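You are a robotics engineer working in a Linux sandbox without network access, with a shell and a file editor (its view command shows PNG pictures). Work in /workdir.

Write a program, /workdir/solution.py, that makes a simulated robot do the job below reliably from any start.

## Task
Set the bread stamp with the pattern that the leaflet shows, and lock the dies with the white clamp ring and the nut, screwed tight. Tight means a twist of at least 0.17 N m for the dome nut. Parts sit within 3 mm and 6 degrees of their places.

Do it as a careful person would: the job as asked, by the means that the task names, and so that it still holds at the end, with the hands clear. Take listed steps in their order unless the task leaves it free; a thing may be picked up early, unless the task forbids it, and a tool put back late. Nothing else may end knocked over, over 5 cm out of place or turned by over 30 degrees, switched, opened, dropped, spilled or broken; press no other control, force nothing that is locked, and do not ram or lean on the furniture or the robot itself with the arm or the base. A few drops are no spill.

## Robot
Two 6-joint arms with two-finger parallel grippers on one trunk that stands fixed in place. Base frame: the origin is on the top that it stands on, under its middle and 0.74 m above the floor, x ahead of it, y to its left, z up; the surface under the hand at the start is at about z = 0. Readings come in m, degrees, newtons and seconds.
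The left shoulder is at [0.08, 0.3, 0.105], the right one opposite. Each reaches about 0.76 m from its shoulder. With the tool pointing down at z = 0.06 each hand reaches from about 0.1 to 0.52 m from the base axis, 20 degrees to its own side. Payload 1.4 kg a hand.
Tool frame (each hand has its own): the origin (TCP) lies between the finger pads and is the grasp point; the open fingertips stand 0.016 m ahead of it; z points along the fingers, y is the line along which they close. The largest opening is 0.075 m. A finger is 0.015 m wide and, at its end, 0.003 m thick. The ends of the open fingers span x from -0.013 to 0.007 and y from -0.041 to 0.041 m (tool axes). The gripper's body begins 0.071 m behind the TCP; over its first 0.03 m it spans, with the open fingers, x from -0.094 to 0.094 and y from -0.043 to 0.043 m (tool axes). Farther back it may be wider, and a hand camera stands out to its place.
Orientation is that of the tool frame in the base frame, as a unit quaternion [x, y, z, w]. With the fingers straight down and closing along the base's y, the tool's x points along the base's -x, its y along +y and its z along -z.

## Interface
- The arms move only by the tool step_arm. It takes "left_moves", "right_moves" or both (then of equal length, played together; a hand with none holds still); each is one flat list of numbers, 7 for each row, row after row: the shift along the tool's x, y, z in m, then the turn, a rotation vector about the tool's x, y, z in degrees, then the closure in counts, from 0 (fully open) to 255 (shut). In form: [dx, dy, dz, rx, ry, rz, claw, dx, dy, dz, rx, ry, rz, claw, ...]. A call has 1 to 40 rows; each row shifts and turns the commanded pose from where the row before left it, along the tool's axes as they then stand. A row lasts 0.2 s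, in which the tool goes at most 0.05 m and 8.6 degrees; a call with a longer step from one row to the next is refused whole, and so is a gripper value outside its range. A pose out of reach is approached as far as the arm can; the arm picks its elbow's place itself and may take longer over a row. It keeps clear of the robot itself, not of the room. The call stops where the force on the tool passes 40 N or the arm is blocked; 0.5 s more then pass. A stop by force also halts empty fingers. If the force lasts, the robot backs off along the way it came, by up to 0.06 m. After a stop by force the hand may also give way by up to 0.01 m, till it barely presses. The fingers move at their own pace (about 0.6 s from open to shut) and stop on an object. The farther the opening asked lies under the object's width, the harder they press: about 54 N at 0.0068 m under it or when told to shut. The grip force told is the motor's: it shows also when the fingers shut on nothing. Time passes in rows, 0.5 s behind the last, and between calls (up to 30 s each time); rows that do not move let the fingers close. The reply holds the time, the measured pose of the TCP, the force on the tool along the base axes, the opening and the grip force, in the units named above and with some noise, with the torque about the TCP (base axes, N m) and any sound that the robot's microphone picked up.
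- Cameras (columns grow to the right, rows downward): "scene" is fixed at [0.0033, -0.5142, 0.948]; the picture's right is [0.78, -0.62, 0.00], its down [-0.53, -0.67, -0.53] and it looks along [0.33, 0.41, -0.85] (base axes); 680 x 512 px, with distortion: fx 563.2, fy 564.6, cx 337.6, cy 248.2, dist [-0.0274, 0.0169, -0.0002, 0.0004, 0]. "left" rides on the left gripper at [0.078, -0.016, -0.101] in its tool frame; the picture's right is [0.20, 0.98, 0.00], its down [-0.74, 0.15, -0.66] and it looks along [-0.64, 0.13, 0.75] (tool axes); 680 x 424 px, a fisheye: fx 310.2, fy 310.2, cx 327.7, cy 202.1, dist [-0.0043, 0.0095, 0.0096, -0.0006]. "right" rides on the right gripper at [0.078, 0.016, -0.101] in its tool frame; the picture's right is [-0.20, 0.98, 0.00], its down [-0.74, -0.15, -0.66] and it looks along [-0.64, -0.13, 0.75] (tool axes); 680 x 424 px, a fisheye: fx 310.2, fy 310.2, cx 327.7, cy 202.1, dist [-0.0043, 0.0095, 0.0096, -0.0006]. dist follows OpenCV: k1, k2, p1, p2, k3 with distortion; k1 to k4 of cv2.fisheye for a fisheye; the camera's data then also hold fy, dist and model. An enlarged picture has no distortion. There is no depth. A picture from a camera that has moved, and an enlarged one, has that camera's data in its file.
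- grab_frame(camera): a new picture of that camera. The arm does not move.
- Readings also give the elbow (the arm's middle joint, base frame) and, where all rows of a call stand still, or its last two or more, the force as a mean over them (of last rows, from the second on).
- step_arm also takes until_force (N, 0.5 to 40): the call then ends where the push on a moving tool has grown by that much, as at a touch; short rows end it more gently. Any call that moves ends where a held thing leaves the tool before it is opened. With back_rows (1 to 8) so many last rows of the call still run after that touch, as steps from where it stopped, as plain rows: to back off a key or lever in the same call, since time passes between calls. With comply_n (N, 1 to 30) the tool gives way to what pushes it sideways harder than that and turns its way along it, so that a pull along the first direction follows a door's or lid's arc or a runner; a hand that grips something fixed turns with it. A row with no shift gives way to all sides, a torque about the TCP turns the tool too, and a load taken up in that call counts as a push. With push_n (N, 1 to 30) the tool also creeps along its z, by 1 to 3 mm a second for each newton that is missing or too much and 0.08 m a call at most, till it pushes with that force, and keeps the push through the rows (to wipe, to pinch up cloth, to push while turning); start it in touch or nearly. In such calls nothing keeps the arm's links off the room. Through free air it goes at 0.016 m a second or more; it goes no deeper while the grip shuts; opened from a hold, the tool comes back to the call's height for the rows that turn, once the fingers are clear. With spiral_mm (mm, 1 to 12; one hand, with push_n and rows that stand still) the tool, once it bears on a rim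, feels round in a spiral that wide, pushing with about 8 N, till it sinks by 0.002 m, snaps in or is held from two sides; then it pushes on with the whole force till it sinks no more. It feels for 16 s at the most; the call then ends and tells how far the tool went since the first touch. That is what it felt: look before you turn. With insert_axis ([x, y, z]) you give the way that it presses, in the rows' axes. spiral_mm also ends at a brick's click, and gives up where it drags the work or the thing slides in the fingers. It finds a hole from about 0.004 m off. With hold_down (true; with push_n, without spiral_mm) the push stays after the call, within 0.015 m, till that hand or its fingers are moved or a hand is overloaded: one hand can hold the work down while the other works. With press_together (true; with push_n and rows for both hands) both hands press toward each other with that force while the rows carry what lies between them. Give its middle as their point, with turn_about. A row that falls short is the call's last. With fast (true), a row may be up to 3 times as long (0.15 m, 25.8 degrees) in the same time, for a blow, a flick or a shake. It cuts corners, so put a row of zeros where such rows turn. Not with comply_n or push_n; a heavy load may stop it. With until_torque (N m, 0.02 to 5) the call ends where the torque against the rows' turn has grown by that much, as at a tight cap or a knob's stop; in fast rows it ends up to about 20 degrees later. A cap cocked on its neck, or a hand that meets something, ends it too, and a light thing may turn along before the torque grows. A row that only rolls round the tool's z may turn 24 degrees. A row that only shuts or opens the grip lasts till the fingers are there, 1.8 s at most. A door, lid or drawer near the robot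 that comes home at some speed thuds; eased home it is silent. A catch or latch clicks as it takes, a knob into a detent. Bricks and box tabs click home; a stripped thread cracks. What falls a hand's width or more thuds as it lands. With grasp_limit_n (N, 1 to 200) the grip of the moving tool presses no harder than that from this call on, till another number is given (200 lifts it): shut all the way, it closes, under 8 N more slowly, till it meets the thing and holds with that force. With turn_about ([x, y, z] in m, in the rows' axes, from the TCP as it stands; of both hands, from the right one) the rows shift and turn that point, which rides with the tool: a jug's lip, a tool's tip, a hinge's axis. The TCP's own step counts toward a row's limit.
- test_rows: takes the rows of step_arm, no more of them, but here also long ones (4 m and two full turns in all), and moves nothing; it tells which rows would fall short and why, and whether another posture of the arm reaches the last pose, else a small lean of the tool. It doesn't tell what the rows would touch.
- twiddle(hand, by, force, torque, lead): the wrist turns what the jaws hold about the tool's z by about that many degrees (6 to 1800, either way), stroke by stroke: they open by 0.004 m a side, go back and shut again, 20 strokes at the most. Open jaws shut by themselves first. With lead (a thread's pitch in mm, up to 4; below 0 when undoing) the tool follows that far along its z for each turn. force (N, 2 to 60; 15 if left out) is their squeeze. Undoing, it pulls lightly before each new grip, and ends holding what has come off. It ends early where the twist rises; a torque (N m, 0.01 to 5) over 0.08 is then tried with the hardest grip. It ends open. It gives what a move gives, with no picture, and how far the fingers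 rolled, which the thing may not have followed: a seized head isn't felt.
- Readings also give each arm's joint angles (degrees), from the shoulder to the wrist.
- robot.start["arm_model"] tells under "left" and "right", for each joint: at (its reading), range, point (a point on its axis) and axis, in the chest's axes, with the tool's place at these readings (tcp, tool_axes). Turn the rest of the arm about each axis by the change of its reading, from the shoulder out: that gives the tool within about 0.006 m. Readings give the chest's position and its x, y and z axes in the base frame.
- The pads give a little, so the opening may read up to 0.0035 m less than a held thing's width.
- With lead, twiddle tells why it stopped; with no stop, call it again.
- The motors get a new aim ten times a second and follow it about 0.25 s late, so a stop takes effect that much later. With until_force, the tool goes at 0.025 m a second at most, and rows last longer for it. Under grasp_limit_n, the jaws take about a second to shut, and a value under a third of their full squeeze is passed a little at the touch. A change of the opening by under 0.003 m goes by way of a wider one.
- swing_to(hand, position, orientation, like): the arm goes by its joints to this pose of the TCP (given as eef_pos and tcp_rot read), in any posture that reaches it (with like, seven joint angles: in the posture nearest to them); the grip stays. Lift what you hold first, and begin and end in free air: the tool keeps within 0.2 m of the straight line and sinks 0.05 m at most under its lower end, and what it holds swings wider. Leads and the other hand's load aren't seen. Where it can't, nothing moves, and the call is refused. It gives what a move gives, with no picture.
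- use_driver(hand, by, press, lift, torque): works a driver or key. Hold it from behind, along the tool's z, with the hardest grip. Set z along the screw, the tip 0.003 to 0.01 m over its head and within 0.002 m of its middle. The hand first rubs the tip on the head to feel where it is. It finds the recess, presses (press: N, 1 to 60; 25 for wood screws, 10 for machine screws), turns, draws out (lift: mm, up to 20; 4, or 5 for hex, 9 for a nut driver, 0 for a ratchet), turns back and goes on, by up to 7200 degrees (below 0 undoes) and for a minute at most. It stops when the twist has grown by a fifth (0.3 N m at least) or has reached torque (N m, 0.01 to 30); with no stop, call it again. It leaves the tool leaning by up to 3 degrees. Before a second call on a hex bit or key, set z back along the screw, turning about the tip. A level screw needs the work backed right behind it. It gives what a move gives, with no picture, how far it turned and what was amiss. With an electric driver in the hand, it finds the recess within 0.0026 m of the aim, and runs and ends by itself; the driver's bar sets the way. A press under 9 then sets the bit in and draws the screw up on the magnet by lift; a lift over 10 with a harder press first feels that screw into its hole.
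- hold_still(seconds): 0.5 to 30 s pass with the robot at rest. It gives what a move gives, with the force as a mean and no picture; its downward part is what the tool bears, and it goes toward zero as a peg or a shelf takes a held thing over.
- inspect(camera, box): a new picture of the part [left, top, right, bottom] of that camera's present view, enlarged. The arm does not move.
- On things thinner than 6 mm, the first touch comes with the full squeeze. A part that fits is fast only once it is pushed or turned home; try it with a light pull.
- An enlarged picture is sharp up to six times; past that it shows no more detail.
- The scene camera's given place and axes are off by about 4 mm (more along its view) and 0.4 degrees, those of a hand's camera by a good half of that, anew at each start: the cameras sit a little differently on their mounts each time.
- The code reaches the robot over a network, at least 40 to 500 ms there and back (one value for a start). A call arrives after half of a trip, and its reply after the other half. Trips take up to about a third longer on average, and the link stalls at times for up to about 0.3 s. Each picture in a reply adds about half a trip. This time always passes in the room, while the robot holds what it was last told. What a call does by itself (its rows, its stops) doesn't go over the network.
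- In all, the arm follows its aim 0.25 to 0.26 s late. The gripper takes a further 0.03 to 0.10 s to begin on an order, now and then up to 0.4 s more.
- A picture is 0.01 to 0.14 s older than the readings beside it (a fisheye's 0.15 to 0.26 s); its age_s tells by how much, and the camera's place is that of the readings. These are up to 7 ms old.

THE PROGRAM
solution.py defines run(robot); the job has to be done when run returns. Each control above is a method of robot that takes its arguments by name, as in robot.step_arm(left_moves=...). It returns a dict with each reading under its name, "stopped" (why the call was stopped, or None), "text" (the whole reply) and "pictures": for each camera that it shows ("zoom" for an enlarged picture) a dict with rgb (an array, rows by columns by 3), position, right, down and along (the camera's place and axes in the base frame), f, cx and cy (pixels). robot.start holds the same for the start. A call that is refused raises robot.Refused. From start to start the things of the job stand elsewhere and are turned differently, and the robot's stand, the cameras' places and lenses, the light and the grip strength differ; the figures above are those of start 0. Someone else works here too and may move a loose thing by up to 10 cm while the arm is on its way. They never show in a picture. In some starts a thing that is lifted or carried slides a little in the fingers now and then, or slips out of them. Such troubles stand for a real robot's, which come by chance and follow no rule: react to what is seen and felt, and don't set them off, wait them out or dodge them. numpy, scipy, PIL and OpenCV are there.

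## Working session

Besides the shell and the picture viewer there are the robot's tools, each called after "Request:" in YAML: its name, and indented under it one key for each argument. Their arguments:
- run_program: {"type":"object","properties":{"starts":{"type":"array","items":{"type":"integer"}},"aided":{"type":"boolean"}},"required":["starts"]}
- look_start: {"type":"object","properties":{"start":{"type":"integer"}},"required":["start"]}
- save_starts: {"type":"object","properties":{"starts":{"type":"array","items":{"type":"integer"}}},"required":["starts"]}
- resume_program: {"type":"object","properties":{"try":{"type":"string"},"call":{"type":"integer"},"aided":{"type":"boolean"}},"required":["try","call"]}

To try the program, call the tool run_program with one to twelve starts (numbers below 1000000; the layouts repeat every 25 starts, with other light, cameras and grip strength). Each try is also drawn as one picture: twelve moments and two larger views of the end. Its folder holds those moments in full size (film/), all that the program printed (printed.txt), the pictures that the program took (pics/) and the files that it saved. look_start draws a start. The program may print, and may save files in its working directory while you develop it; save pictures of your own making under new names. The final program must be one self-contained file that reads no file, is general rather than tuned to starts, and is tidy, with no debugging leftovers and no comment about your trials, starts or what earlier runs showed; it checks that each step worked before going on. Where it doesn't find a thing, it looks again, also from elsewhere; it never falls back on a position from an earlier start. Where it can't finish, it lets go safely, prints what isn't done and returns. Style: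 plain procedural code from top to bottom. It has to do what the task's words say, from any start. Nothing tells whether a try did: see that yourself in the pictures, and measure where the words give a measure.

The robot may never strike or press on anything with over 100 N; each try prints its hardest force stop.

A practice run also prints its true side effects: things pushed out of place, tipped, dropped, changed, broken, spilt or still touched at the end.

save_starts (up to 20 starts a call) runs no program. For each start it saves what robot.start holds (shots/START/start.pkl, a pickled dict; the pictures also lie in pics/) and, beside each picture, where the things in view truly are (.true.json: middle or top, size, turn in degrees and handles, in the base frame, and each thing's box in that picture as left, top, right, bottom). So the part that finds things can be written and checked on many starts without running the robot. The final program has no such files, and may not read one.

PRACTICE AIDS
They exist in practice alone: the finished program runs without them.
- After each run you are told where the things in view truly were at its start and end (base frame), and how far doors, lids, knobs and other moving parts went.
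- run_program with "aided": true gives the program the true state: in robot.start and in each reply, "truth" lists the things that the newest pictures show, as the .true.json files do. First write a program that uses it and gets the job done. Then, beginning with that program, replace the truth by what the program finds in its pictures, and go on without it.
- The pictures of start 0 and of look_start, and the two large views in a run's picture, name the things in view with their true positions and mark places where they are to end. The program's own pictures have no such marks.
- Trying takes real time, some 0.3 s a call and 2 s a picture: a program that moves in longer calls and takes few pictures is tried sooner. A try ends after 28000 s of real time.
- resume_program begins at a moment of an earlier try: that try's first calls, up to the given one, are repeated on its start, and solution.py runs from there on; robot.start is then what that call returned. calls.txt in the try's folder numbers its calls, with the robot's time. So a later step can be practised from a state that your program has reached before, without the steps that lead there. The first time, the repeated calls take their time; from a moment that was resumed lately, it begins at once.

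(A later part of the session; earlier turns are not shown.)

```bash
cd /workdir && cat src/50_motion.py src/55_look.py
```

```text
# ---------------------------------------------------------------- moving

FULL_WIDTH = 0.0749
PARKED = np.array([0.0, -25, 105, 77, 0, 0])
JOINT_ZERO = np.array([0, 0, 0, 0, 90, 0])


def take_readings(job, reply):
    """Keep the arms' state. The joint angles come rounded; the tool's position tells their finer part."""
    for arm in job["arms"]:
        name = arm["name"]
        q = (np.delete(reply[name + "_joint angles"], 2) - JOINT_ZERO) * arm["mirror"]
        here, *moved = links(arm["foot"], q + np.eye(7, 6, -1) * 0.1)[3][:, :3, 3]
        effect = (moved - here) / (0.1 * MM)
        q = q + effect @ np.linalg.solve(effect.T @ effect + 6 * np.eye(3), (reply[name + "_eef_pos"] - here) / MM)
        arm.update(q=q, width=reply[name + "_width"], force=np.array(reply[name + "_wrist_force"]),
                   moment=np.array(reply[name + "_moment"]))


def set_aim(job, arm, q):
    """Give the arm an aim close by in absolute terms, so that the rows that follow start from a known one."""
    T = links(arm["foot"], q)[3]
    try:
        take_readings(job, job["robot"].swing_to(
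            hand=arm["name"], position=T[:3, 3].tolist(), orientation=Rotation.from_matrix(T[:3, :3]).as_quat().tolist(),
            like=np.insert(q * arm["mirror"] + JOINT_ZERO, 2, 0).tolist()))
        arm["aim"] = q
    except job["robot"].Refused as refusal:
        trace("set_aim refused", refusal)
        drive(job, arm, [q, q])


def drive(job, arm, path, width=None, **options):
    """Send one row for each posture; width is the opening, for all rows or for each. False if the arm was stopped."""
    widths = np.broadcast_to(arm["asked_width"] if width is None else width, len(path))
    for first in range(0, len(path), 40):
        stops, openings = np.array(path[first:first + 40]), widths[first:first + 40]
        poses = links(arm["foot"], np.r_[[arm["aim"]], stops])[3]
        steps = inv(poses[:-1]) @ poses[1:]
        rows = np.c_[steps[:, :3, 3], turn_of(steps), np.round(255 * ramp(openings, FULL_WIDTH, 0))]
        reply = job["robot"].step_arm(**{arm["name"] + "_moves": rows.ravel().tolist()}, **options)
        take_readings(job, reply)
        arm.update(aim=stops[-1], asked_width=openings[-1])
        trace_move(arm, reply, len(rows))
        if reply["stopped"] or "as far as the arm can" in reply["text"]:
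            arm["aim"] = arm["q"]
            return False
    return True


def paced(arm, stops, pace):
    """Postures through the stops, spaced so that the tool goes pace (m) and 8 degrees a row at the most."""
    fine = np.r_[[stops[0]], along(stops, 0.25)]
    poses = links(arm["foot"], fine)[3]
    steps = inv(poses[:-1]) @ poses[1:]
    rows = np.r_[0, np.cumsum(np.maximum(norm(steps[:, :3, 3], axis=1) / pace, norm(turn_of(steps), axis=1) / 8) + 1e-9)]
    marks = np.linspace(0, rows[-1], int(rows[-1]) + 2)[1:]
    return list(np.stack([np.interp(marks, rows, angles) for angles in fine.T], 1))


def glide(job, arm, goal, pace=0.01):
    """A short move straight to the goal. Joints that are there already keep their aim."""
    goal = np.where(goal == arm["q"], arm["aim"], goal + FRICTION * np.clip((goal - arm["q"]) / 0.3, -1, 1))
    return drive(job, arm, paced(arm, [arm["aim"], goal], pace) + [goal])


def travel(job, arm, goal):
    """Go round whatever is in the way. False if there is no way, or the arm did not get there."""
    way = find_way(job, arm, goal)
    if way is None or not drive(job, arm, paced(arm, [arm["aim"], *way[1:]], 0.035)):
        trace("travel failed", way is None)
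        return False
    set_aim(job, arm, goal)
    return abs(arm["q"] - goal).max() < 4


def park(job, arm):
    return abs(arm["q"] - PARKED).max() < 4 or travel(job, arm, PARKED)


def make_room_for(job, arm):
    for other in job["arms"]:
        if other is not arm:
            park(job, other)


def lift(job, arm, height):
    return glide(job, arm, raised(arm, arm["q"], height))


def set_fingers(job, arm, width, **options):
    return drive(job, arm, [arm["aim"]], width, **options)


def offset(T, goal):
    """How far the goal lies from T: x, y, z in mm and the turn about the vertical in degrees."""
    return np.r_[(goal - T)[:3, 3] / MM, turn_of(goal @ inv(T))[2]]


def settle(job, arm, point, goal, tolerance):
    """Nudge the joints against their friction till point (a pose in the tool's frame) stands at the goal."""
    free = [1, 3, 4, 5]
    for attempt in range(12):
        here = tool_at(arm, arm["q"]) @ point
        off = offset(here, goal)
        trace("  settle", off)
        if max(norm(off[:2]), abs(off[2]) / 2, abs(off[3]) / 2) < tolerance / MM * (1 + attempt / 12):
            return True
        effect = np.array([offset(here, tool_at(arm, arm["q"] + 0.1 * np.eye(6)[j]) @ point) / 0.1 for j in free]).T
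        change = np.zeros(6)
        change[free] = np.linalg.solve(effect.T @ effect + 0.02 * np.eye(4), effect.T @ off)
        change[free] *= abs(change[free]) * norm(effect * [[1], [1], [0.5], [0.5]], axis=0) > 0.5 * tolerance / MM
        way = np.sign(change)
        lead = np.maximum(way * (arm["aim"] - arm["q"]) + 0.7 * abs(change), FRICTION + 0.9 * abs(change))
        aim = np.where(way, arm["q"] + way * lead, arm["aim"])
        if abs(aim - arm["q"]).max() > 4 or not drive(job, arm, [aim.clip(LOWEST - RESERVE, HIGHEST + RESERVE)]):
            break
    return False


# ---------------------------------------------------------------- looking

PERIOD = {"clamp ring": 22.5, "nut": 18}  # degrees after which a round part looks the same
FOUND = 0.55  # the share of a shape's edges that a picture has to show
MIDDLE = np.array([0, 0, 8 * MM])


def grey_of(picture):
    """The camera's colour cast, from the picture's greyer pixels."""
    rgb = picture["rgb"].reshape(-1, 3)[::7] + 1.0
    tints = (rgb / rgb.mean(1, keepdims=True))[rgb.max(1) < 245]
    evenness = tints.min(1) / tints.max(1)
    return np.median(tints[evenness >= min(0.72, np.percentile(evenness, 70))], 0)


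def around(centre, radius):
    return centre + radius * np.r_[np.eye(3), -np.eye(3)]


def eye_of(camera):
    return camera["pose"] if camera["name"] == "scene" else tool_at(camera, camera["q"]) @ camera["mount"]


def look(job, camera, points=None):
    """A whole picture, or an enlarged one of the points as far as they lie in view. An arm stands for its camera."""
    name, lens, box = camera["name"], camera["lens"], np.zeros((2, 2))
    if points is not None:
        pixels = project(lens, apply(inv(eye_of(camera)), points))
        box = np.array([pixels.min(0) - 6, pixels.max(0) + 6]).clip(0, np.array(lens["rgb"].shape[1::-1]) - 1)
    if (box[1] - box[0]).min() > 16:
        picture = job["robot"].inspect(camera=name, box=box.astype(int).ravel().tolist())["pictures"]["zoom"]
    else:
        picture = job["robot"].grab_frame(camera=name)["pictures"][name]
    view = make_view(picture, camera["grey"])
    if name != "scene":
        camera["q"] = solve(camera["foot"], view["pose"] @ inv(camera["told_mount"]))
    return dict(view, pose=eye_of(camera))


def fingers_in_view(camera):
    return [] if camera["name"] == "scene" else [(finger_shape(camera["width"]), inv(camera["mount"]), 1.2 * MM)]


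def shape_of(part):
    return sunk(SHAPES[part["kind"]]) if part["state"] == "set" and part["kind"] not in PERIOD else SHAPES[part["kind"]]


def blockers_near(job, camera, place, ignore=None):
    """What may hide a part at that place: the fingers, the head and the parts next to it."""
    things = [(SHAPES["head"], job["head"])]
    things += [(SHAPES[part["kind"]], part["pose"]) for part in job["parts"]
               if part is not ignore and part["state"] != "held" and norm(part["pose"][:3, 3] - place) < 0.08]
    return fingers_in_view(camera) + [(shape, inv(eye_of(camera)) @ T, 0.0) for shape, T in things]


def best_fit(view, shape, guesses, blockers, good=0.85, **options):
    best = guesses[0], 0.0
    for guess in guesses:
        best = max(best, fit(view, shape, guess, blockers, **options), key=lambda result: result[1])
        if best[1] > good:
            break
    return best


def find_fingers(job, arm):
    """Measure how the camera sits on the hand, by the outline of the open fingers. Returns the share found, too."""
    view = look(job, arm, apply(tool_at(arm, arm["q"]), around([0, 0, -0.005], 0.05)))
    T, share = fit(view, finger_shape(arm["width"]), inv(arm["told_mount"]), (), (3 * MM, 0.2))
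    trace_fit("fingers", view, finger_shape(arm["width"]), T, (), share, (arm["told_mount"] @ T)[:3, 3] / MM)
    return inv(T), share


def note_sighting(arm, seen, place, weight):
    """Use a thing's pose in the camera's frame to learn the arm's error."""
    others = [old for old in arm["sightings"] if abs(old[0] - arm["q"]).max() > 4 or norm((old[2] - place)[:3, 3]) > 0.02]
    arm["sightings"] = others + [(arm["q"], seen, place, weight)]
    calibrate(arm)


def see_head(job, arm, sure=True, learn=True):
    """The head's pose as this hand sees it, or None."""
    view = look(job, arm, apply(job["head"], level(circle(60 if sure else 100, 12), 5)))
    blockers, guess = fingers_in_view(arm), inv(view["pose"]) @ job["head"]
    if arm["held"] is not None:
        blockers.append((SHAPES[arm["held"]["kind"]], inv(arm["mount"]) @ arm["grip"], 1 * MM))
    on_head = [(shape_of(part), inv(job["head"]) @ part["pose"]) for part in job["parts"] if part["state"] == "set"]
    whole, shape = sum((placed(*thing) for thing in on_head), SHAPES["head"]), SHAPES["head"]
    T, share = fit(view, whole, guess, blockers, (0.005, 1.5))
    if share < 0.7 or not sure:
        slid = align(view, shape, [guess], blockers, 0.015 if sure else 0.05)[0]
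        T, share = best_fit(view, whole, [T] + [slid @ spin(2, a) for a in (0, -6, 6)], blockers)
    blockers += [(other, T @ place, 0.5 * MM) for other, place in on_head]
    T, share = fit(view, shape, T, blockers, (0.003, 0.5), (5, 3))
    trace_fit("head", view, shape, T, blockers, share, offset(job["head"], view["pose"] @ T), tilt_of(view["pose"] @ T))
    if share < FOUND:
        return None
    if learn:
        note_sighting(arm, T, job["head"], [0.8, 0.8, 1, 1.5, 1.5, 1])
    return eye_of(arm) @ T


def resting_poses(kind):
    """The ways in which the part can lie on a level surface, upright first."""
    downs = [(0, 0, -1), (1e-6, 0, 1), (1, 0, 0)]
    if kind not in PERIOD:
        downs += [(-0.5, 0.866, 0), (-0.5, -0.866, 0)]
    turns = [turn_onto(down, (0, 0, -1)) @ shift(*-MIDDLE) for down in downs]
    return [shift(0, 0, -apply(T, hull_of(kind))[:, 2].min()) @ T for T in turns]


def hull_of(kind):
    points = corners(SHAPES[kind])
    if kind == "nut":
        points = np.r_[points, level(circle(7, 12), 0), level(circle(6, 12), 20)]
    return points[ConvexHull(points).vertices]


def stands_upright(T):
    return tilt_of(T) < 6 and abs(T[2, 3]) < 4.5 * MM


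def recognise(view, kind, place, blockers, reach, known=()):
    """The pose (camera frame) and share of a part that rests near the place, however it lies there."""
    shape, back = SHAPES[kind], inv(view["pose"])
    upright, *other_ways = resting_poses(kind)
    headings = np.arange(0, PERIOD[kind], PERIOD[kind] / 3) if kind in PERIOD else np.arange(0, 360, 12)
    guesses = align(view, shape, back @ shift(*place) @ spin(2, headings) @ upright, blockers, reach)
    best = best_fit(view, shape, [back @ T for T in known] + guesses[:5], blockers)
    if best[1] < 0.75 or tilt_of(view["pose"] @ best[0]) > 6:
        for way in other_ways:
            guesses = align(view, shape, back @ shift(*place) @ spin(2, np.arange(0, 360, 15)) @ way, blockers, reach)
            T, share = best_fit(view, shape, guesses[:3], blockers, spread=(0.01, 8))
            if share > best[1] + 0.08:
                best = T, share
    return best


def see_part(job, arm, part, reach):
    """Measure a part that lies within reach (m) of where it was last seen. False if it is not there."""
    kind, middle = part["kind"], apply(part["pose"], MIDDLE)
    view = look(job, arm, around(middle, abs(hull_of(kind)).max() + reach))
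    blockers, foot = blockers_near(job, arm, middle, part), apply(part["pose"], hull_of(kind))[:, 2].min()
    T, share = recognise(view, kind, (*middle[:2], foot), blockers, reach, [part["pose"]])
    seen = view["pose"] @ T
    trace_fit(kind, view, SHAPES[kind], T, blockers, share, offset(part["pose"], seen), tilt_of(seen))
    if share < FOUND:
        return False
    if stands_upright(seen) and abs(apply(inv(job["head"]), seen[:3, 3])[:2]).max() > 0.07:
        trust = 0.4 if kind == "nut" else 1
        note_sighting(arm, T, shift(*seen[:2, 3], 0) @ spin(2, bearing(seen[:, 0])), [0, 0, trust, trust, trust, 0])
    part["pose"] = eye_of(arm) @ T
    return True


def see_held(job, arm):
    """Measure how the part sits between the fingers. False if it is not there."""
    if arm["width"] < 4 * MM:
        return False
    kind, shape = arm["held"]["kind"], SHAPES[arm["held"]["kind"]]
    view = look(job, arm, around(apply(tool_at(arm, arm["q"]) @ arm["grip"], MIDDLE), abs(hull_of(kind)).max() + 0.008))
    blockers, back = fingers_in_view(arm), inv(arm["mount"])
    guesses = list(back @ arm["grip"] @ spin(2, np.array([0, -1, 1]) * PERIOD.get(kind, 24) / 3))
    T, share = best_fit(view, shape, guesses, blockers, good=0.78, spread=(0.003, 3))
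    if share < 0.72:
        slipped = [back @ shift(0, 0, PAD) @ spin(1, pitch) @ shift(0, 0, -PAD) @ arm["grip"] @ spin(2, heading)
                   for pitch in (0, -12, 12, -25, 25, -40, 40) for heading in (0, -7, 7, -15, 15, -30, 30)]
        T, share = best_fit(view, shape, [T] + align(view, shape, slipped, blockers, 0.01)[:6], blockers, spread=(0.005, 6))
    trace_fit("held " + kind, view, shape, T, blockers, share, (arm["mount"] @ T - arm["grip"])[:3, 3] / MM, turn_of(arm["mount"] @ T @ inv(arm["grip"])))
    if share > FOUND:
        arm["grip"] = arm["mount"] @ T
    return share > FOUND


def see_on_head(job, arm, part):
    """The head's pose and the part's pose in the head's frame, as this hand sees them; None for what is not seen."""
    head = see_head(job, arm)
    if head is None:
        return None, None
    kind, expected = part["kind"], head @ inv(job["head"]) @ part["pose"]
    view = look(job, arm, around(apply(expected, MIDDLE), abs(hull_of(kind)).max() + 0.008))
    blockers = blockers_near(job, arm, expected[:3, 3], part)
    guesses = inv(view["pose"]) @ expected @ spin(2, np.array([0, -1, 1]) * PERIOD.get(kind, 9) / 3)
    T, share = best_fit(view, shape_of(part), guesses, blockers, spread=(0.002, 2))
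    seen = inv(head) @ view["pose"] @ T
    trace_fit("set " + kind, view, shape_of(part), T, blockers, share, offset(inv(head) @ expected, seen), tilt_of(seen))
    return head, seen if share > FOUND else None


def go_and_face(job, arm, target, distance, facing=(0, 0, 1), avoid=()):
    """Bring the hand's camera to a clear view of the target, from about that distance and side.

    avoid lists postures that were tried before. False if the arm finds no such place.
    """
    make_room_for(job, arm)
    random, count = np.random.default_rng(len(avoid)), 2500
    lean, sway, roll, stretch = random.uniform([-30, -45, -90, 1], [100, 45, 90, 2], (count, 4)).T
    ray = unit(np.array([0.02, 0, 0.016]) - arm["mount"][:3, 3])
    tools = spin(2, bearing(target - arm["foot"])) @ spin(1, -lean) @ spin(0, sway) @ spin(2, roll) @ spin(1, 180)
    sight = tools[:, :3, :3] @ ray
    tools[:, :3, 3] = target - sight * (distance * stretch)[:, None] - tools[:, :3, :3] @ arm["mount"][:3, 3]
    q = joints_for(arm, tools)
    cost = 4 * (sight @ facing) + 2 * stretch + abs(q - arm["q"]).sum(1) / 300
    cost += sum(3 * ramp(abs(q - old).max(1), 70, 0) for old in avoid)
    best = [i for i in np.argsort(cost) if joint_room(q[i]) > 2][:400]
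    if not best:
        return False
    if arm["asked_width"] < FULL_WIDTH:
        set_fingers(job, arm, FULL_WIDTH)
    clear = np.array(best)[clearance(job, arm, q[best], FULL_WIDTH) > (0.025 if arm["sightings"] else 0.049)]
    return any(travel(job, arm, q[i]) for i in clear[:3])
```

```bash
cd /workdir && cat src/60_survey.py src/70_plan.py
```

```text
# ---------------------------------------------------------------- finding things on the table

CELL = 4 * MM
TABLE_GRID = np.stack(np.meshgrid(np.arange(-0.2, 1.0, CELL), np.arange(-0.9, 0.9, CELL), indexing="ij"), -1)


def open_pixels(job, view):
    """1 where the picture does not show the robot."""
    mask, back = np.ones(view["rgb"].shape[:2], np.float32), inv(view["pose"])
    for arm in job["arms"]:
        centres, radii = arm_balls(arm, arm["q"], arm["width"])
        centres = apply(back, centres[0])
        if norm((back @ eye_of(arm))[:3, 3]) < 0.02:
            mask[silhouette(view, finger_shape(arm["width"]), inv(arm["mount"])) > 0] = 0
            centres = centres[:LINK_BALLS]
        for centre, radius in zip(centres, radii):
            if centre[2] > 2 * radius:
                cv2.circle(mask, project(view, centre).astype(int).tolist(), int(0.85 * view["f"] * radius / norm(centre)), 0, -1)
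    return mask


def from_above(view, images, height, grid):
    """The images as they lie on a level plane at that height; 0 outside the view."""
    seen = apply(inv(view["pose"]), np.dstack([grid, np.full(grid.shape[:2], height)]))
    pixels = project(view, seen)
    inside = in_picture(view, pixels) & (seen[..., 2] > 0.02)
    return [sample(image, pixels) * inside for image in images]


def disc(radius, hole=-1):
    r = np.hypot(*np.ogrid[-int(radius):int(radius) + 1, -int(radius):int(radius) + 1])
    kernel = ((r <= radius) & (r > hole)).astype(np.float32)
    return kernel / kernel.sum()


def spots(job, view, colour, radius, height, centre, within):
    """Places within that distance of centre where a patch of that colour and size lies at that height, the clearest first."""
    free, back = open_pixels(job, view), inv(view["pose"])
    known = [(SHAPES[part["kind"]], part["pose"]) for part in job["parts"] if part["state"] == "set"]
    for shape, T in known + [(LEAFLET, job["leaflet"])]:
        if T is not None and apply(back @ T, corners(shape))[:, 2].min() > 0.02:
            free[silhouette(view, shape, back @ T) > 0] = 0
    images = [likeness(view, colour if colour in HUES else "grey"), free, view["hsv"][..., 2]]
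    like, free, value = from_above(view, images, height, TABLE_GRID)
    if colour == "white":
        usual = cv2.medianBlur((value * 200).clip(0, 255).astype(np.uint8), 23) / 200
        like = like * ramp(value / (usual + 0.02), 1.03, 1.35).astype(np.float32)
    inside = cv2.filter2D(like * free, -1, disc(radius / CELL)) / (cv2.filter2D(free, -1, disc(radius / CELL)) + 0.3)
    score = inside - 1.5 * cv2.filter2D(like * (free if colour in HUES else 1), -1, disc(2.4 * radius / CELL, 1.6 * radius / CELL))
    score[norm(TABLE_GRID - centre[:2], axis=2) > within] = 0
    found = []
    while len(found) < 4 and score.max() > 0.15:
        found.append(np.r_[TABLE_GRID[np.unravel_index(score.argmax(), score.shape)], height])
        score[norm(TABLE_GRID - found[-1][:2], axis=2) < 1.8 * radius] = 0
    return found


def on_level(eye, T, height, centre=(0, 0, 0)):
    """The pose T (camera frame), slid along the line of sight till its centre is at that height, and set level."""
    seen = eye @ T
    ray = apply(seen, centre) - eye[:3, 3]
    place = eye[:3, 3] + ray * (height - eye[2, 3]) / ray[2]
    return shift(*place) @ spin(2, bearing(seen[:, 0])) @ shift(*-np.array(centre))


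# ---------------------------------------------------------------- the leaflet

SHEET = shift(0, -0.0965, 0.005) @ spin(0, 60)  # x to the right and y up the page, from the middle of its lower edge
PANELS = np.array([-152, -51, 50, 150.5])  # mm; two rows of four pictures
PANEL_ROWS = (190, 63)
TOP_VIEW = (150.3, 63.3)
STEP_ICONS = [(-14, 255), (85.7, 253), (187, 255)]
DIES = ("leaf die", "sun die", "ring die", "block die")


def on_sheet(points):
    return apply(SHEET, level(np.array(points, float), 0))


def leaflet_shape():
    page = rectangle(210, 148.5) + [0, 148.5]
    frames = [rectangle(50, 65) + [x, y] for x in (-151.5, -50.5, 50.2, 151) for y in (202, 70.5)]
    edges = [loop(on_sheet(outline)) for outline in [page, circle(45.2, 36) + TOP_VIEW, *frames]]
    return [piece("paper", [solid(on_sheet(page) + [0, 0.003, 0], on_sheet(page), slack=1)], edges)]


LEAFLET = leaflet_shape()


def leaflet_guesses(job, view):
    """Poses at which two rows of coloured pictures on pale paper would explain the view, the best first."""
    between = np.r_[PANELS - 50, 201]
    rows = [(y, np.r_[PANELS - 27, PANELS + 27], 1) for y in PANEL_ROWS]
    rows += [(y, between, 0) for y in (225, 148, 103, 15)] + [(250, PANELS - 15, 0), (282, np.arange(20, 200, 40), 0)]
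    grid, rgb = TABLE_GRID[::2, ::2], cv2.GaussianBlur(view["rgb"], (0, 0), 1)
    images = [np.sqrt(rgb.min(2) / 255), ramp(view["hsv"][..., 1], 0.1, 0.4), open_pixels(job, view)]
    maps = []
    for y, _, _ in rows:
        pale, coloured, free = from_above(view, images, on_sheet([[0, y]])[0, 2], grid)
        maps.append(cv2.blur(np.dstack([free, coloured * free, pale * free, pale * pale * free]).astype(np.float32), (2, 2)))
    guesses = []
    for heading in range(-180, 180, 5):
        sums = np.zeros((2, *maps[0].shape), np.float32)
        for (y, xs, inked), layer in zip(rows, maps):
            for point in apply(spin(2, heading), on_sheet([[x, y] for x in xs])):
                sums[inked] += np.roll(layer, -np.round(point[:2] / (2 * CELL)).astype(int), (0, 1))
        count = sums[..., 0] + 1e-3
        coloured, pale, square = (sums[..., k] / count for k in (1, 2, 3))
        score = coloured[1] - coloured[0] + 2 * (pale[0] - pale[1]) - 2 * np.sqrt(abs(square[0] - pale[0] ** 2))
        score *= np.sqrt(count[0] * count[1]) / (np.sqrt(count[0] * count[1]) + 8)
        best = np.unravel_index(score.argmax(), score.shape)
        guesses.append((score[best], shift(*grid[best], 0) @ spin(2, heading)))
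    return [T for _, T in sorted(guesses, key=lambda guess: -guess[0])[:6]]


def find_leaflet(job, camera):
    view = look(job, camera)
    view["open"] = open_pixels(job, view)
    guesses = [inv(view["pose"]) @ T for T in leaflet_guesses(job, view)]
    T, share = best_fit(view, LEAFLET, guesses, (), spread=(0.01, 2), reaches=(10, 5, 3))
    trace_fit("leaflet", view, LEAFLET, T, (), share, (view["pose"] @ T)[:3, 3] / MM, turn_of(view["pose"] @ T))
    if share > 0.45:
        read_leaflet(job, camera, view["pose"] @ T)


def read_leaflet(job, camera, guess):
    """Measure the leaflet's pose, and read the dies that it shows: six in the top view, and one for each step."""
    view = look(job, camera, apply(guess, corners(LEAFLET)))
    view["open"] = open_pixels(job, view)
    T, share = fit(view, LEAFLET, inv(view["pose"]) @ guess, (), (0.01, 2), (16, 8, 4, 3))
    trace_fit("page", view, LEAFLET, T, (), share, (view["pose"] @ T)[:3, 3] / MM, turn_of(view["pose"] @ T))
    if share < 0.5:
        return
    job["leaflet"] = on_level(view["pose"], T, 0.13, (0, -0.02, 0.13))
    for index, centre in enumerate(np.r_[circle(29, 6) + TOP_VIEW, STEP_ICONS]):
        pixels = project(view, apply(T, on_sheet(np.r_[circle(2, 6), circle(5, 12)] + centre)))[None]
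        shares = [sample(likeness(view, SHAPES[kind][0]["colour"]), pixels).mean() for kind in DIES]
        if in_picture(view, pixels).all() and sample(view["open"], pixels).min() > 0.5 and 2 * max(shares) - sum(shares) > 0.6:
            job["printed"][index] = DIES[np.argmax(shares)]
    trace("printed", job["printed"])


# ---------------------------------------------------------------- the first look round

def find_head(job, camera):
    for place in spots(job, look(job, camera), "brown", 0.05, HEAD_HEIGHT + 0.004, np.array([0.3, 0]), 0.5):
        view = look(job, camera, around(place, 0.1))
        view["open"], shape = open_pixels(job, view), SHAPES["head"]
        slid = align(view, shape, [inv(view["pose"]) @ shift(*place[:2], HEAD_HEIGHT)], (), 0.04)[0]
        T, share = best_fit(view, shape, slid @ spin(2, np.arange(0, 60, 7.5)), (), good=1)
        trace_fit("find head", view, shape, T, (), share, (view["pose"] @ T)[:3, 3] / MM, turn_of(view["pose"] @ T))
        if share > FOUND and tilt_of(view["pose"] @ T) < 10:
            job["head"] = on_level(view["pose"], T, HEAD_HEIGHT)
            return


def find_head_and_leaflet(job):
    """Use the scene camera, before and after the arms draw back, and then the hands' cameras as they pan."""
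    scene = job["scene"]
    pans = [(arm, side * np.sign(arm["foot"][1])) for side in (-35, -10, -60) for arm in job["arms"]]
    for index, (camera, pan) in enumerate([(scene, 0), (scene, 0), *pans]):
        if index:
            make_room_for(job, camera)
        if pan and not travel(job, camera, PARKED + [pan, 0, 0, 0, 0, 0]):
            continue
        if job["leaflet"] is None or None in job["printed"] and not pan:
            find_leaflet(job, camera)
        if job["head"] is None and index:
            find_head(job, camera)
        if job["head"] is not None and job["leaflet"] is not None:
            turned = bearing((inv(job["head"]) @ job["leaflet"])[:, 0])
            job["head"] = job["head"] @ spin(2, 60 * round(turned / 60))
            return True
    return False


def learn_arm(job, arm):
    """Look at the head from several sides, to learn the camera's seat and the error of the arm's readings."""
    tried, clearest = [], 0.5
    while len(arm["sightings"]) < 3 and len(tried) < 6 and go_and_face(job, arm, job["head"][:3, 3], 0.2, avoid=tried):
        tried.append(arm["q"])
        if clearest < 0.85:
            mount, share = find_fingers(job, arm)
            if share > clearest:
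                arm["mount"], clearest = mount, share
        see_head(job, arm, sure=False)
    trace("error", arm["name"], arm["error"], error_at_home(arm) / MM)
    return len(arm["sightings"]) > 1


def agree_on_origin(job):
    """The arms know better than the scene camera where the base is: move all that is known to suit them."""
    change = shift(*-np.mean([error_at_home(arm)[:2] for arm in job["arms"]], 0), 0)
    job.update(head=change @ job["head"], leaflet=change @ job["leaflet"])
    job["scene"]["pose"] = change @ job["scene"]["pose"]
    for arm in job["arms"]:
        arm["sightings"] = [(q, seen, change @ place, weight) for q, seen, place, weight in arm["sightings"]]
        calibrate(arm)
    job["table"] += [job["head"][:2, 3], job["leaflet"][:2, 3]]


def read_steps(job):
    """What goes where, in the leaflet's order: (kind, pocket) for the dies, then clamp ring and nut. Or None."""
    tried = []
    for arm in job["arms"] * 3:
        if None in job["printed"]:
            page = job["leaflet"] @ SHEET
            if go_and_face(job, arm, apply(page, [0.08, 0.15, 0]), 0.28, page[:3, 2], tried):
                tried.append(arm["q"])
                read_leaflet(job, arm, job["leaflet"])
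    pattern, order = job["printed"][:6], job["printed"][6:]
    if None in pattern:
        return None
    pockets = sorted(range(6), key=lambda pocket: (order + pattern).index(pattern[pocket]))
    return [(pattern[pocket], pocket) for pocket in pockets] + [("clamp ring", None), ("nut", None)]


# ---------------------------------------------------------------- finding the parts

def nearest_arm(job, place):
    return min(job["arms"], key=lambda arm: norm(arm["foot"] - place))


def count_of(job, kind):
    return sum(part["kind"] == kind for part in job["parts"])


def scan(job, camera, wanted):
    """Add the parts that this camera shows to those known, till there are as many of each kind as wanted."""
    wide, centre = look(job, camera), job["head"][:3, 3]
    for kind, number in wanted.items():
        colour, radius = SHAPES[kind][0]["colour"], 0.012 if kind == "nut" else 0.018
        places = spots(job, wide, colour, radius, 0.01, centre, 0.65)
        if job["handled"] and camera["name"] != "scene":
            places = spots(job, wide, colour, radius, HEAD_HEIGHT + 0.018, centre, 0.06)[:2] + places
        for place in places:
            if count_of(job, kind) >= number or any(norm(apply(part["pose"], MIDDLE) - place) < 0.025
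                                                    for part in job["parts"] if part["state"] == "loose"):
                continue
            view = look(job, camera, around(place, 0.05))
            blockers = blockers_near(job, camera, place)
            T, share = recognise(view, kind, place - [0, 0, 0.01], blockers, 0.02)
            seen, coloured = view["pose"] @ T, likeness(view, colour)[silhouette(view, SHAPES[kind], T) > 0]
            trace_fit("scan " + kind, view, SHAPES[kind], T, blockers, share, seen[:3, 3] / MM, bearing(seen[:, 0]), tilt_of(seen), coloured.mean() if share else 0)
            if share > FOUND and coloured.mean() > 0.3:
                if camera["name"] == "scene" and tilt_of(seen) < 15:
                    seen = on_level(view["pose"], T, MIDDLE[2], MIDDLE)
                if all(norm((part["pose"] - seen)[:3, 3]) > 0.008 for part in job["parts"]):
                    job["parts"].append(dict(kind=kind, pose=seen, state="loose", failed=[]))
                    job["table"].append(seen[:2, 3])


def search(job, kind, near=None):
    """Look for one more part of that kind: near a place if there is one, from the scene camera, then all round."""
    wanted, centre = {kind: count_of(job, kind) + 1}, job["head"][:3, 3]
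    all_round = [centre, *apply(job["head"], level(circle(280, 8)[[0, 4, 6, 7, 5, 1, 3]], -74))]
    tried = []
    for place in [near, None, near, near] * (near is not None) + [None] + all_round:
        if place is None:
            make_room_for(job, job["scene"])
            scan(job, job["scene"], wanted)
        else:
            arm = nearest_arm(job, place)
            if go_and_face(job, arm, place, 0.27, avoid=tried[-2:]):
                tried.append(arm["q"])
                scan(job, arm, wanted)
        if count_of(job, kind) == wanted[kind]:
            return True
    return False


def find_again(job, part, near):
    trace("LOST", part["kind"], near / MM)
    job["parts"] = [other for other in job["parts"] if other is not part]
    search(job, part["kind"], near)


# ---------------------------------------------------------------- choosing a hand and a grasp

PAD = 11 * MM  # the pads grip this far ahead of the TCP
GRIPS = {  # height of the fingertips (mm), outline between the pads (mm), bearings of the tool
    "leaf die": (10.3, LEAF_OUTLINE, np.arange(0, 360, 15)),
    "sun die": (10.3, circle(10.42, 8), np.arange(0, 360, 22.5)),
    "ring die": (10.3, circle(9.63, 32), np.arange(0, 360, 22.5)),
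    "clamp ring": (3.5, circle(20, 16), np.arange(11.25, 360, 22.5)),
    "nut": (5.5, circle(12, 20), np.arange(9, 360, 18))}


def grasp_from_above(tip, bearings, lean, sway=0):
    """Tool poses on a part's z axis, with the fingers' lowest corner at tip (mm).

    The tool leans about the line of closing, and that line slopes by sway.
    """
    height = tip + 5 * np.cos(np.radians(lean)) + 6 * abs(np.sin(np.radians(lean))) + 0.22 * abs(sway)
    return shift(0, 0, height * MM) @ spin(2, bearings) @ spin(0, sway) @ spin(1, 180 + lean) @ shift(0, 0, -PAD)


def grasps_for(kind):
    """Tool poses in the part's frame; for each, the part's width between the pads and a cost for a poorer hold."""
    tip, outline, bearings = GRIPS[kind]
    widths = np.ptp(spin(2, bearings)[:, :2, 1] @ outline.T, axis=1).round()
    styles = [(tip, lean, 0) for lean in range(-45, 46, 5)]
    styles += [(max(tip, 8.5 * (kind == "nut")), lean, sway) for lean in (-45, -50, -54, -58) for sway in (0, -10, 10, -20, 20)]
    poses = [grasp_from_above(tip, bearings, lean, sway) for tip, lean, sway in styles]
    flaws = [abs(sway) / 4 + np.minimum((widths - widths.min()) / 2, 1.5) for _, _, sway in styles]
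    return np.concatenate(poses), np.tile(widths * MM, len(styles)), np.concatenate(flaws)


def grasp_costs(job, arm, part, tools, widths, least_gap=0.0):
    """How awkward each tool pose is for the arm; infinite where it is out of reach or touches something."""
    q = joints_for(arm, tools)
    room, costs = joint_room(q), np.full(len(tools), np.inf)
    for width in np.unique(widths):
        usable = (room > -1e-3) & (widths == width)
        if usable.any():
            gap = clearance(job, arm, q[usable], width, ignore=part)
            lean, slant = 180 - tilt_of(tools[usable]), 180 - tilt_of(tools[usable] @ arm["mount"])
            cost = (lean / 25) ** 2 + 1.5 * ramp(room[usable], 5, 0) ** 2 + 3 * ramp(slant, 50, 85) ** 2
            costs[usable] = np.where(gap > least_gap, cost + (q[usable, 5] / 150) ** 2, np.inf)
    return costs


def lenient_costs(job, arm, part, tools, width):
    """Like grasp_costs, but a pose counts as reached if the tool gets within a few degrees of it."""
    reached = tool_at(arm, posture(arm, tools))
    miss = norm(turn_of(reached @ inv(tools)), axis=1) / 4 + norm((reached - tools)[:, :3, 3], axis=1) / (3 * MM)
    return np.where(miss < 1, 2 * miss + grasp_costs(job, arm, part, reached, width, -2 * MM), np.inf)


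def free_spots(job, part):
    """Places on the table with room all round, the handiest first: some for both arms, one near each."""
    grid = np.array([[x, y, 0.01] for x in np.arange(0.12, 0.53, 0.02) for y in np.arange(-0.44, 0.45, 0.02)])
    table = ConvexHull(job["table"]).equations
    grid = grid[(grid[:, :2] @ table[:, :2].T + table[:, 2]).max(1) < 0]
    room = gap_to(surroundings(job, part), grid[:, None], 0.0, enough=0.09)
    ranges = np.array([norm((grid - arm["foot"])[:, :2], axis=1) for arm in job["arms"]])
    leaflet = gap_to([(LEAFLET_AND_WALL, job["leaflet"]), (MAST, np.eye(4))], grid[:, None], 0.0, enough=0.13)
    merit, strain, spots = np.where(room > 0.04, 2 * room + leaflet, -np.inf), abs(ranges - 0.3), []
    for cost in (strain.max(0), strain.max(0), strain.max(0), *strain):
        best = np.argmax(merit - cost)
        if np.isfinite(merit[best]):
            spots.append(grid[best, :2])
            merit[norm(grid - grid[best], axis=1) < 0.07] = -np.inf
    return spots


def table_poses(job, part):
    return [T for spot in free_spots(job, part) for T in shift(*spot, 0) @ spin(2, np.arange(0, 360, 30))]


def with_other_parked(job, arm):
    return dict(job, arms=[other if other is arm else dict(other, q=PARKED) for other in job["arms"]])


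def plan_transfer(job, part, seats):
    """The first move of the cheapest chain that takes the part to one of the seats, if need be by way of the table.

    Returns its cost in all, the arm, the grasp with its width and number, and the stop on the table (None for a seat).
    """
    grasps, widths, flaws = grasps_for(part["kind"])

    def costs_at(poses, opening):
        return np.array([np.concatenate([grasp_costs(with_other_parked(job, arm), arm, part, T @ grasps, widths + opening)
                                         + flaws / 2 for arm in job["arms"]]) for T in poses])

    taking = costs_at([part["pose"]], 10 * MM)[0] + np.bincount(part["failed"], minlength=2 * len(grasps)) * 1.5
    seating = 1.5 * costs_at(job["head"] @ seats, 5 * MM).min(0)
    stops, onward = [None], seating[None]
    if (taking + seating).min() > 4:
        stops += table_poses(job, part)
        at_stops = costs_at(stops[1:], 10 * MM)
        for _ in range(4):
            onward = np.r_[[seating], at_stops + 3 + (at_stops + onward.min(0)).min(1, keepdims=True)]
    stop, number = np.unravel_index(np.argmin(taking + onward), onward.shape)
    hand, grasp = divmod(number, len(grasps))
    return dict(cost=(taking + onward).min(), part=part, arm=job["arms"][hand], grasp=grasps[grasp], width=widths[grasp],
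                number=number, stop=stops[stop])


def plan_stroke(job, nut):
    """The arm and the tool poses (nut's frame) for the longest clockwise stroke round the stud, or None."""
    bearings, best, choice = np.arange(360, 0, -STROKE_STEP), 0, None
    for arm in job["arms"]:
        for lean in range(-35, 36, 5):
            tools = grasp_from_above(GRIPS["nut"][0], bearings, lean)
            costs = sum(grasp_costs(with_other_parked(job, arm), arm, nut, job["head"] @ shift(0, 0, z) @ tools,
                                    NUT_OPENING) for z in (NUT_STARTED, NUT_HOME))
            for first in range(len(tools)):
                length = np.argmin(np.r_[np.isfinite(np.roll(costs, -first))[:25], False])
                merit = (length - 2) / (1 + (lean / 30) ** 2) - np.roll(costs, -first)[:length].sum() / 50
                if merit > best:
                    best, choice = merit, (arm, np.roll(tools, -first, 0)[:length])
    return choice


CLAMP_HOME, NUT_STARTED, NUT_HOME = 8.53 * MM, 24.7 * MM, 18.5 * MM  # heights in the head's frame
NUT_OPENING = 34 * MM
STROKE_STEP = 7.5


def seats_for(kind, pocket):
    """Where the part is let go, in the head's frame; a round one may be turned any way."""
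    if pocket is not None:
        return spin(2, [60 * pocket]) @ shift(MOTIF_RADIUS, 0, 0)
    return shift(0, 0, NUT_STARTED if kind == "nut" else 16.5 * MM) @ spin(2, np.arange(0, 360, 15))
```

```bash
cd /workdir && cat src/80_work.py src/90_run.py dev/trace.py build.sh
```

```text
# ---------------------------------------------------------------- taking a part and setting it down

def held_pose(arm):
    return tool_at(arm, arm["q"]) @ arm["grip"]


def pick(job, plan):
    """Take the part with the planned grasp. False if it lay otherwise than planned, or did not come along."""
    part, arm, grasp, planned = plan["part"], plan["arm"], plan["grasp"], plan["part"]["pose"]
    make_room_for(job, arm)
    q = posture(arm, planned @ grasp)
    roomy = [extra for extra in (22 * MM, 16 * MM) if clearance(job, arm, q, plan["width"] + extra, part) > 2 * MM]
    set_fingers(job, arm, plan["width"] + max(roomy, default=10 * MM))
    if not travel(job, arm, raised(arm, q, 0.04)):
        part["failed"].append(plan["number"])
        return False
    for reach, next_height in ((0.03, 6 * MM), (0.008, 0), (0.008, 0)):
        if not see_part(job, arm, part, reach):
            lift(job, arm, 0.04)
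            find_again(job, part, part["pose"][:3, 3])
            return False
        change = inv(planned) @ part["pose"]
        if (norm(change[:3, 3]) > 0.02 or norm(turn_of(change)) > 12
                or np.isinf(lenient_costs(job, arm, part, (part["pose"] @ grasp)[None], arm["width"]))):
            trace("replan")
            lift(job, arm, 0.04 * (next_height == 0))
            return False
        if next_height:
            glide(job, arm, raised(arm, posture(arm, part["pose"] @ grasp), 0.025))
            glide(job, arm, raised(arm, posture(arm, part["pose"] @ grasp), next_height))
        else:
            settle(job, arm, shift(0, 0, PAD), part["pose"] @ grasp @ shift(0, 0, PAD), 0.7 * MM)
    grip = inv(tool_at(arm, arm["q"])) @ part["pose"]
    set_fingers(job, arm, 0, grasp_limit_n=200)
    trace("closed", arm["width"] / MM, plan["width"] / MM)
    arm.update(held=part, grip=grip)
    part["state"], job["handled"] = "held", True
    lift(job, arm, 0.03)
    if see_held(job, arm):
        return True
    part["failed"].append(plan["number"])
    if arm["width"] > 4 * MM:
        lift(job, arm, -0.029)
    let_go(job, arm)
    return False


def let_go(job, arm, opening=12 * MM):
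    """Open the fingers and draw back. If the part has already left them, find it again."""
    part, gone = arm["held"], arm["width"] < 4 * MM
    part.update(pose=held_pose(arm), state="loose")
    arm["held"] = None
    set_fingers(job, arm, arm["width"] + opening)
    lift(job, arm, 0.04)
    if gone:
        place = part["pose"][:3, 3]
        find_again(job, part, np.r_[place[:2], HEAD_HEIGHT * (norm((place - job["head"][:3, 3])[:2]) < 0.06)])
    return not gone


def put_down(job, arm, wanted):
    """Set the held part on the table, in the wanted pose if the arm gets there, or else wherever it can."""
    part = arm["held"]
    for _ in range(3):
        poses = np.array([wanted] * (wanted is not None) + table_poses(job, part))
        costs = lenient_costs(job, arm, part, poses @ inv(arm["grip"]), arm["width"] + 12 * MM)
        costs[0] -= 100 * (wanted is not None)
        if np.isinf(costs.min()):
            # No way to set it level: lower it as it hangs.
            poses = np.array([shift(*spot, 0) @ pose(held_pose(arm)[:3, :3]) for spot in free_spots(job, part)])
            poses[:, 2, 3] = -apply(poses[0], hull_of(part["kind"]))[:, 2].min()
            costs = norm((poses - held_pose(arm))[:, :3, 3], axis=1)
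        goal, before = poses[np.argmin(costs)], arm["grip"]
        arrived = travel(job, arm, raised(arm, posture(arm, goal @ inv(arm["grip"])), 0.03))
        if not see_held(job, arm) or arrived and norm(turn_of(arm["grip"] @ inv(before))) < 8:
            break
        wanted = wanted if arrived else None
    if arm["width"] > 4 * MM:
        drop = apply(held_pose(arm), hull_of(part["kind"]))[:, 2].min() + 0.5 * MM
        drive(job, arm, paced(arm, [arm["aim"], raised(arm, arm["aim"], drop)], 0.005), until_force=12)
    if let_go(job, arm):
        part["failed"] = []
        if not see_part(job, arm, part, 0.02):
            find_again(job, part, part["pose"][:3, 3])


def line_up(job, arm, seats):
    """Hold the part just over its seat, in line with it. Returns the head's pose and that seat, or None."""
    entry, hover = (STUD_TOP - 1 * MM, STUD_TOP + 5 * MM) if arm["held"]["kind"] in PERIOD else (5 * MM, 13 * MM)
    head = job["head"]
    for attempt in range(9):
        costs = lenient_costs(job, arm, arm["held"], job["head"] @ seats @ inv(arm["grip"]), arm["width"] + 6 * MM)
        if np.isinf(costs.min()):
            return None
        q = posture(arm, head @ shift(0, 0, entry - seats[0, 2, 3]) @ seats @ inv(arm["grip"]))
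        best = np.argmin(costs + abs(q - arm["q"]).max(1) * (0.3 if attempt else 0.003))
        over = raised(arm, q[best], hover - entry)
        goal = tool_at(arm, over) @ arm["grip"]
        off, lean = offset(held_pose(arm), goal), tilt_of(inv(goal) @ held_pose(arm))
        trace("  off", off, lean)
        if attempt and norm(off[:2]) < 0.45 + 0.06 * attempt and abs(off[2]) < 4 and lean < 2.5 and (
                abs(off[3]) < 1.2 or len(seats) > 1):
            return head, seats[best]
        if not attempt or norm(off[:2]) > 8 or max(lean, abs(off[3])) > 10:
            if not travel(job, arm, raised(arm, q[best], 0.042 - entry)):
                return None
        elif abs(off[2]) > 8 or lean > 2.5:
            glide(job, arm, raised(arm, over, 2 * MM))
        else:
            settle(job, arm, arm["grip"], goal, 0.35 * MM)
        head = see_head(job, arm) if see_held(job, arm) else None
        if head is None:
            return None
    return None


def insert(job, arm, seats):
    """Lower the held part into its seat. False if it does not go down; it is then held clear of the head."""
    for _ in range(3):
        found = line_up(job, arm, seats)
        if found is None:
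            break
        head, seat = found
        height = (inv(head @ seat) @ held_pose(arm))[2, 3]
        glide(job, arm, raised(arm, arm["q"], -height - 2 * MM * (arm["held"]["kind"] != "clamp ring")), 0.003)
        seen = see_head(job, arm, learn=False)
        left = inv((head if seen is None else seen) @ seat) @ held_pose(arm)
        trace("  down", left[:3, 3] / MM, turn_of(left), arm["force"])
        if left[2, 3] < (2.5 * MM if len(seats) > 1 else 1.5 * MM) or arm["width"] < 4 * MM:
            return arm["width"] > 4 * MM
        lift(job, arm, height - left[2, 3])
    lift(job, arm, 0.02)
    return False


def is_seated(job, arm, part, seat):
    """Check a part that was let go over its seat, if need be from a second side. If it is not in, it counts as loose."""
    kind = part["kind"]
    rest = shift(0, 0, CLAMP_HOME) if kind == "clamp ring" else seat
    part.update(pose=job["head"] @ rest, state="set")
    for second_look in (False, True):
        if second_look:
            go_and_face(job, arm, part["pose"][:3, 3], 0.17, avoid=[arm["q"]])
        seen = see_on_head(job, arm, part)[1]
        if seen is not None:
            off = offset(rest, seen)
            if norm(off[:2]) < 2 and off[2] < 1.8 and tilt_of(seen) < (6 if kind == "nut" else 3.5):
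                part["pose"] = job["head"] @ (shift(0, 0, rest[2, 3]) @ spin(2, bearing(seen[:, 0])) if kind in PERIOD else rest)
                return True
    part["state"] = "loose"
    if seen is None:
        find_again(job, part, job["head"][:3, 3])
    else:
        part["pose"] = job["head"] @ seen
    return False


def set_part(job, kind, pocket):
    """Bring a part of that kind to its seat on the head. Returns the part, or None."""
    seats = seats_for(kind, pocket)
    for _ in range(16):
        loose = [part for part in job["parts"] if part["kind"] == kind and part["state"] == "loose"]
        if not loose:
            if not search(job, kind):
                return None
            continue
        in_the_way = [part for part in loose if part["pose"][2, 3] > 0.05]
        plan = min((plan_transfer(job, part, seats) for part in in_the_way or loose), key=lambda plan: plan["cost"])
        part, arm = plan["part"], plan["arm"]
        trace("PLAN", kind, pocket, arm["name"], plan["cost"], "lean", 180 - tilt_of(plan["grasp"]), part["pose"][:3, 3] / MM, "relay" if plan["stop"] is not None else "")
        if np.isinf(plan["cost"]):
            find_again(job, part, part["pose"][:3, 3])
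        elif pick(job, plan):
            if plan["stop"] is None and insert(job, arm, seats):
                if let_go(job, arm, 7 * MM) and is_seated(job, arm, part, seats[0]):
                    return part
            elif arm["width"] > 4 * MM:
                put_down(job, arm, plan["stop"])
                part["failed"] += [plan["number"]] * (plan["stop"] is None)
            else:
                let_go(job, arm)
    return None


# ---------------------------------------------------------------- screwing the nut down

PITCH = 1 * MM
TWIST = 0.32  # N m beyond the wrist's friction; well over the 0.17 N m that count as tight


def stroke_postures(arm, head, height, tools):
    sinking = np.array([shift(0, 0, height - PITCH * STROKE_STEP / 360 * k) for k in range(len(tools))])
    return posture(arm, head @ sinking @ tools)


def tighten(job, arm, path, friction):
    """Turn on in small steps with the hardest grip. True once the nut bears the twist."""
    set_fingers(job, arm, 0, grasp_limit_n=200)
    for q in along(path, 4.5):
        drive(job, arm, [q, q, q, q])
        trace("  twist", arm["moment"][2] * 100, arm["width"] / MM, (arm["q"] - arm["aim"])[5])
        if arm["moment"][2] > friction + TWIST:
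            drive(job, arm, [q] * 6)
            if arm["moment"][2] > friction + 0.9 * TWIST:
                drive(job, arm, [arm["q"]])
                return True
    return False


def screw_down(job, nut):
    """Turn the nut stroke by stroke till it bears on the clamp ring, then tighten it. False if that fails."""
    choice = plan_stroke(job, nut)
    if choice is None:
        return False
    (arm, tools), head, height = choice, job["head"], (inv(job["head"]) @ nut["pose"])[2, 3]
    trace("STROKE", arm["name"], len(tools), 180 - tilt_of(tools[0]))
    make_room_for(job, arm)
    set_fingers(job, arm, NUT_OPENING)
    if not travel(job, arm, raised(arm, stroke_postures(arm, head, height, tools)[0], 0.03)):
        return False
    drag, resists, tight, turned = [], False, False, 0
    while not tight and turned < 14 * 360:
        for _ in range(1 if turned else 2):
            head, seen = see_on_head(job, arm, nut)
            if seen is None or norm(seen[:2, 3]) > 3 * MM:
                lift(job, arm, 0.04)
                return False
            height = np.clip(seen[2, 3], NUT_HOME, STUD_TOP)
            nut["pose"] = job["head"] @ shift(0, 0, height)
            path = stroke_postures(arm, head, height, tools)
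            glide(job, arm, path[0])
        if resists and height < NUT_HOME + 1.5 * MM:
            tight = tighten(job, arm, path, np.clip(np.median(drag or [0.1]), 0.03, 0.25))
        else:
            set_fingers(job, arm, 0, grasp_limit_n=20)
            resists = not drive(job, arm, path[1:], until_torque=0.13)
            drag += [arm["moment"][2]] * (not resists)
        done = np.argmin(abs(path - arm["q"]).max(1))
        turned += max(done * STROKE_STEP, 60)
        trace("  stroke", turned, height / MM, resists, arm["width"] / MM, arm["force"], arm["moment"] * 100)
        set_fingers(job, arm, NUT_OPENING)
        if not tight:
            drive(job, arm, paced(arm, [arm["aim"], *path[done::-1]], 0.03))
            set_aim(job, arm, path[0])
    lift(job, arm, 0.04)
    return tight


# ---------------------------------------------------------------- the job

def new_camera(start, name):
    grey = grey_of(start["pictures"][name])
    lens = make_view(start["pictures"][name], grey)
    return dict(name=name, grey=grey, lens=lens, pose=lens["pose"])


def new_arm(start, name):
    camera = new_camera(start, name)
    read = pose(Rotation.from_quat(start[name + "_tcp_rot"]).as_matrix(), start[name + "_eef_pos"])
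    foot, mount = np.array([0.06, 0.3 if name == "left" else -0.3, 0.105]), inv(read) @ camera["pose"]
    q, width = solve(foot, read), start[name + "_width"]
    return dict(camera, foot=foot, mirror=np.array([-1, 1, 1, 1, -1, -1]) if name == "left" else 1, told_mount=mount,
                mount=mount, error=np.zeros(9), sightings=[], home=q, q=q, aim=q, width=width, asked_width=width,
                held=None, grip=None)


def assemble(job):
    """Do the job. Returns what is left undone, or None."""
    if not find_head_and_leaflet(job):
        return "nothing is set: the stamp head or the leaflet was not found"
    if not all(learn_arm(job, arm) for arm in job["arms"]):
        return "nothing is set: a hand's camera could not make out the stamp head"
    agree_on_origin(job)
    steps = read_steps(job)
    if steps is None:
        return "nothing is set: the leaflet could not be read"
    make_room_for(job, job["scene"])
    scan(job, job["scene"], {**{kind: max(2, job["printed"][:6].count(kind)) for kind in DIES}, "clamp ring": 1, "nut": 1})
    trace("SURVEY", job["head"][:3, 3] / MM, bearing(job["head"][:, 0]), job["leaflet"][:3, 3] / MM, len(job["parts"]))
    for index, (kind, pocket) in enumerate(steps):
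        part = set_part(job, kind, pocket)
        if part is None:
            return "not set: " + ", ".join(kind for kind, _ in steps[index:])
    for _ in range(4):
        if screw_down(job, part):
            return None
        if not is_seated(job, nearest_arm(job, job["head"][:3, 3]), part, inv(job["head"]) @ part["pose"]):
            part = set_part(job, "nut", None)
            if part is None:
                return "the nut is not on the stud"
    return "the nut is not tight"


def run(robot):
    robot = trace_robot(robot)
    start = robot.start
    arms = [new_arm(start, "left"), new_arm(start, "right")]
    job = dict(robot=robot, arms=arms, scene=new_camera(start, "scene"), head=None, leaflet=None, printed=[None] * 9,
               parts=[], handled=False, table=[arm["foot"][:2] for arm in arms])
    try:
        undone = assemble(job)
    except robot.Refused as refusal:
        undone = f"the stamp is unfinished, because the robot refused a move ({refusal})"
    for arm in arms:
        if arm["held"] is not None:
            put_down(job, arm, None)
        park(job, arm)
    trace("END", undone)
    print(f"Not done: {undone}." if undone else "The dies are set and locked, and the nut is tight.")
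import sys,time,pickle,os,cv2,numpy as np
np.set_printoptions(precision=1,suppress=True,linewidth=200)
TR=dict(f=open('out.txt','w'),n=0,t=0,t0=time.time(),calls=0,fits=open('fits.pkl','wb'))
def trace(*a):
    print(f"[{TR['calls']} {TR['t']:.0f}s]",*[round(float(x),2) if isinstance(x,(float,np.floating)) else x for x in a],file=TR['f'],flush=True)
def trace_move(arm,reply,n):
    if reply['stopped'] or abs(arm['q']-arm['aim']).max()>3 or 'sound' in reply['text'].lower():
        trace('  MOVE',arm['name'],n,reply['stopped'],'dq',arm['q']-arm['aim'],'q',arm['q'],'F',arm['force'],[l for l in reply['text'].split('\n') if not l.startswith(('left_','right_','chest','time','left joints','right joints'))])
def trace_fit(tag,view,shape,T,blockers,share,*more):
    TR['n']+=1
    trace(f" fit#{TR['n']}",tag,share,*more)
    im=view['rgb'][:,:,::-1].clip(0,255).astype(np.uint8).copy()
    pickle.dump(dict(n=TR['n'],tag=tag,T=T,shape=shape,blockers=blockers,share=share,call=view.get('call'),view={k:v for k,v in view.items() if np.size(v)<100}),TR['fits']); TR['fits'].flush()
    for u in project(view,apply(T,edge_points(view,shape,T,blockers,6)[0])): cv2.circle(im,tuple(np.round(u*16).astype(int)),16,(255,255,0),-1,cv2.LINE_AA,4)
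    cv2.putText(im,f"{TR['n']} {tag} {share:.2f}",(5,25),0,.8,(255,0,255),2)
    cv2.imwrite(f"f{TR['n']:03d}.jpg",im)
def trace_robot(robot):
    class R:
        def __getattr__(s,k):
            f=getattr(robot,k)
            if k in('start','Refused'): return f
            def g(**kw):
                TR['calls']+=1
                r=f(**kw); TR['t']=r.get('time',TR['t']); TR['last']=r
                for p in (r.get('pictures') or {}).values(): p['call']=TR['calls']
                if r.get('truth'): TR['truth']=r['truth']
                return r
            return g
    return R()
def trace_truth(name,near=None):
    T=TR.get('truth') or []
    T=T['things'] if isinstance(T,dict) else T
    trace('   truth',[(t['centre'],t['yaw'],t['tilt']) for t in T if name in t['name'] and (near is None or np.linalg.norm(np.array(t['centre'])-near)<.06)])
#!/bin/bash
# build.sh dev | final
cd /workdir
if [ "$1" = final ]; then cat src/*.py | grep -vE '^\s*(trace(_fit|_move)?\(|robot = trace_robot)' > solution.py
else cat dev/trace.py src/*.py $2 > solution.py; fi
python -m py_compile solution.py && wc -l solution.py
```

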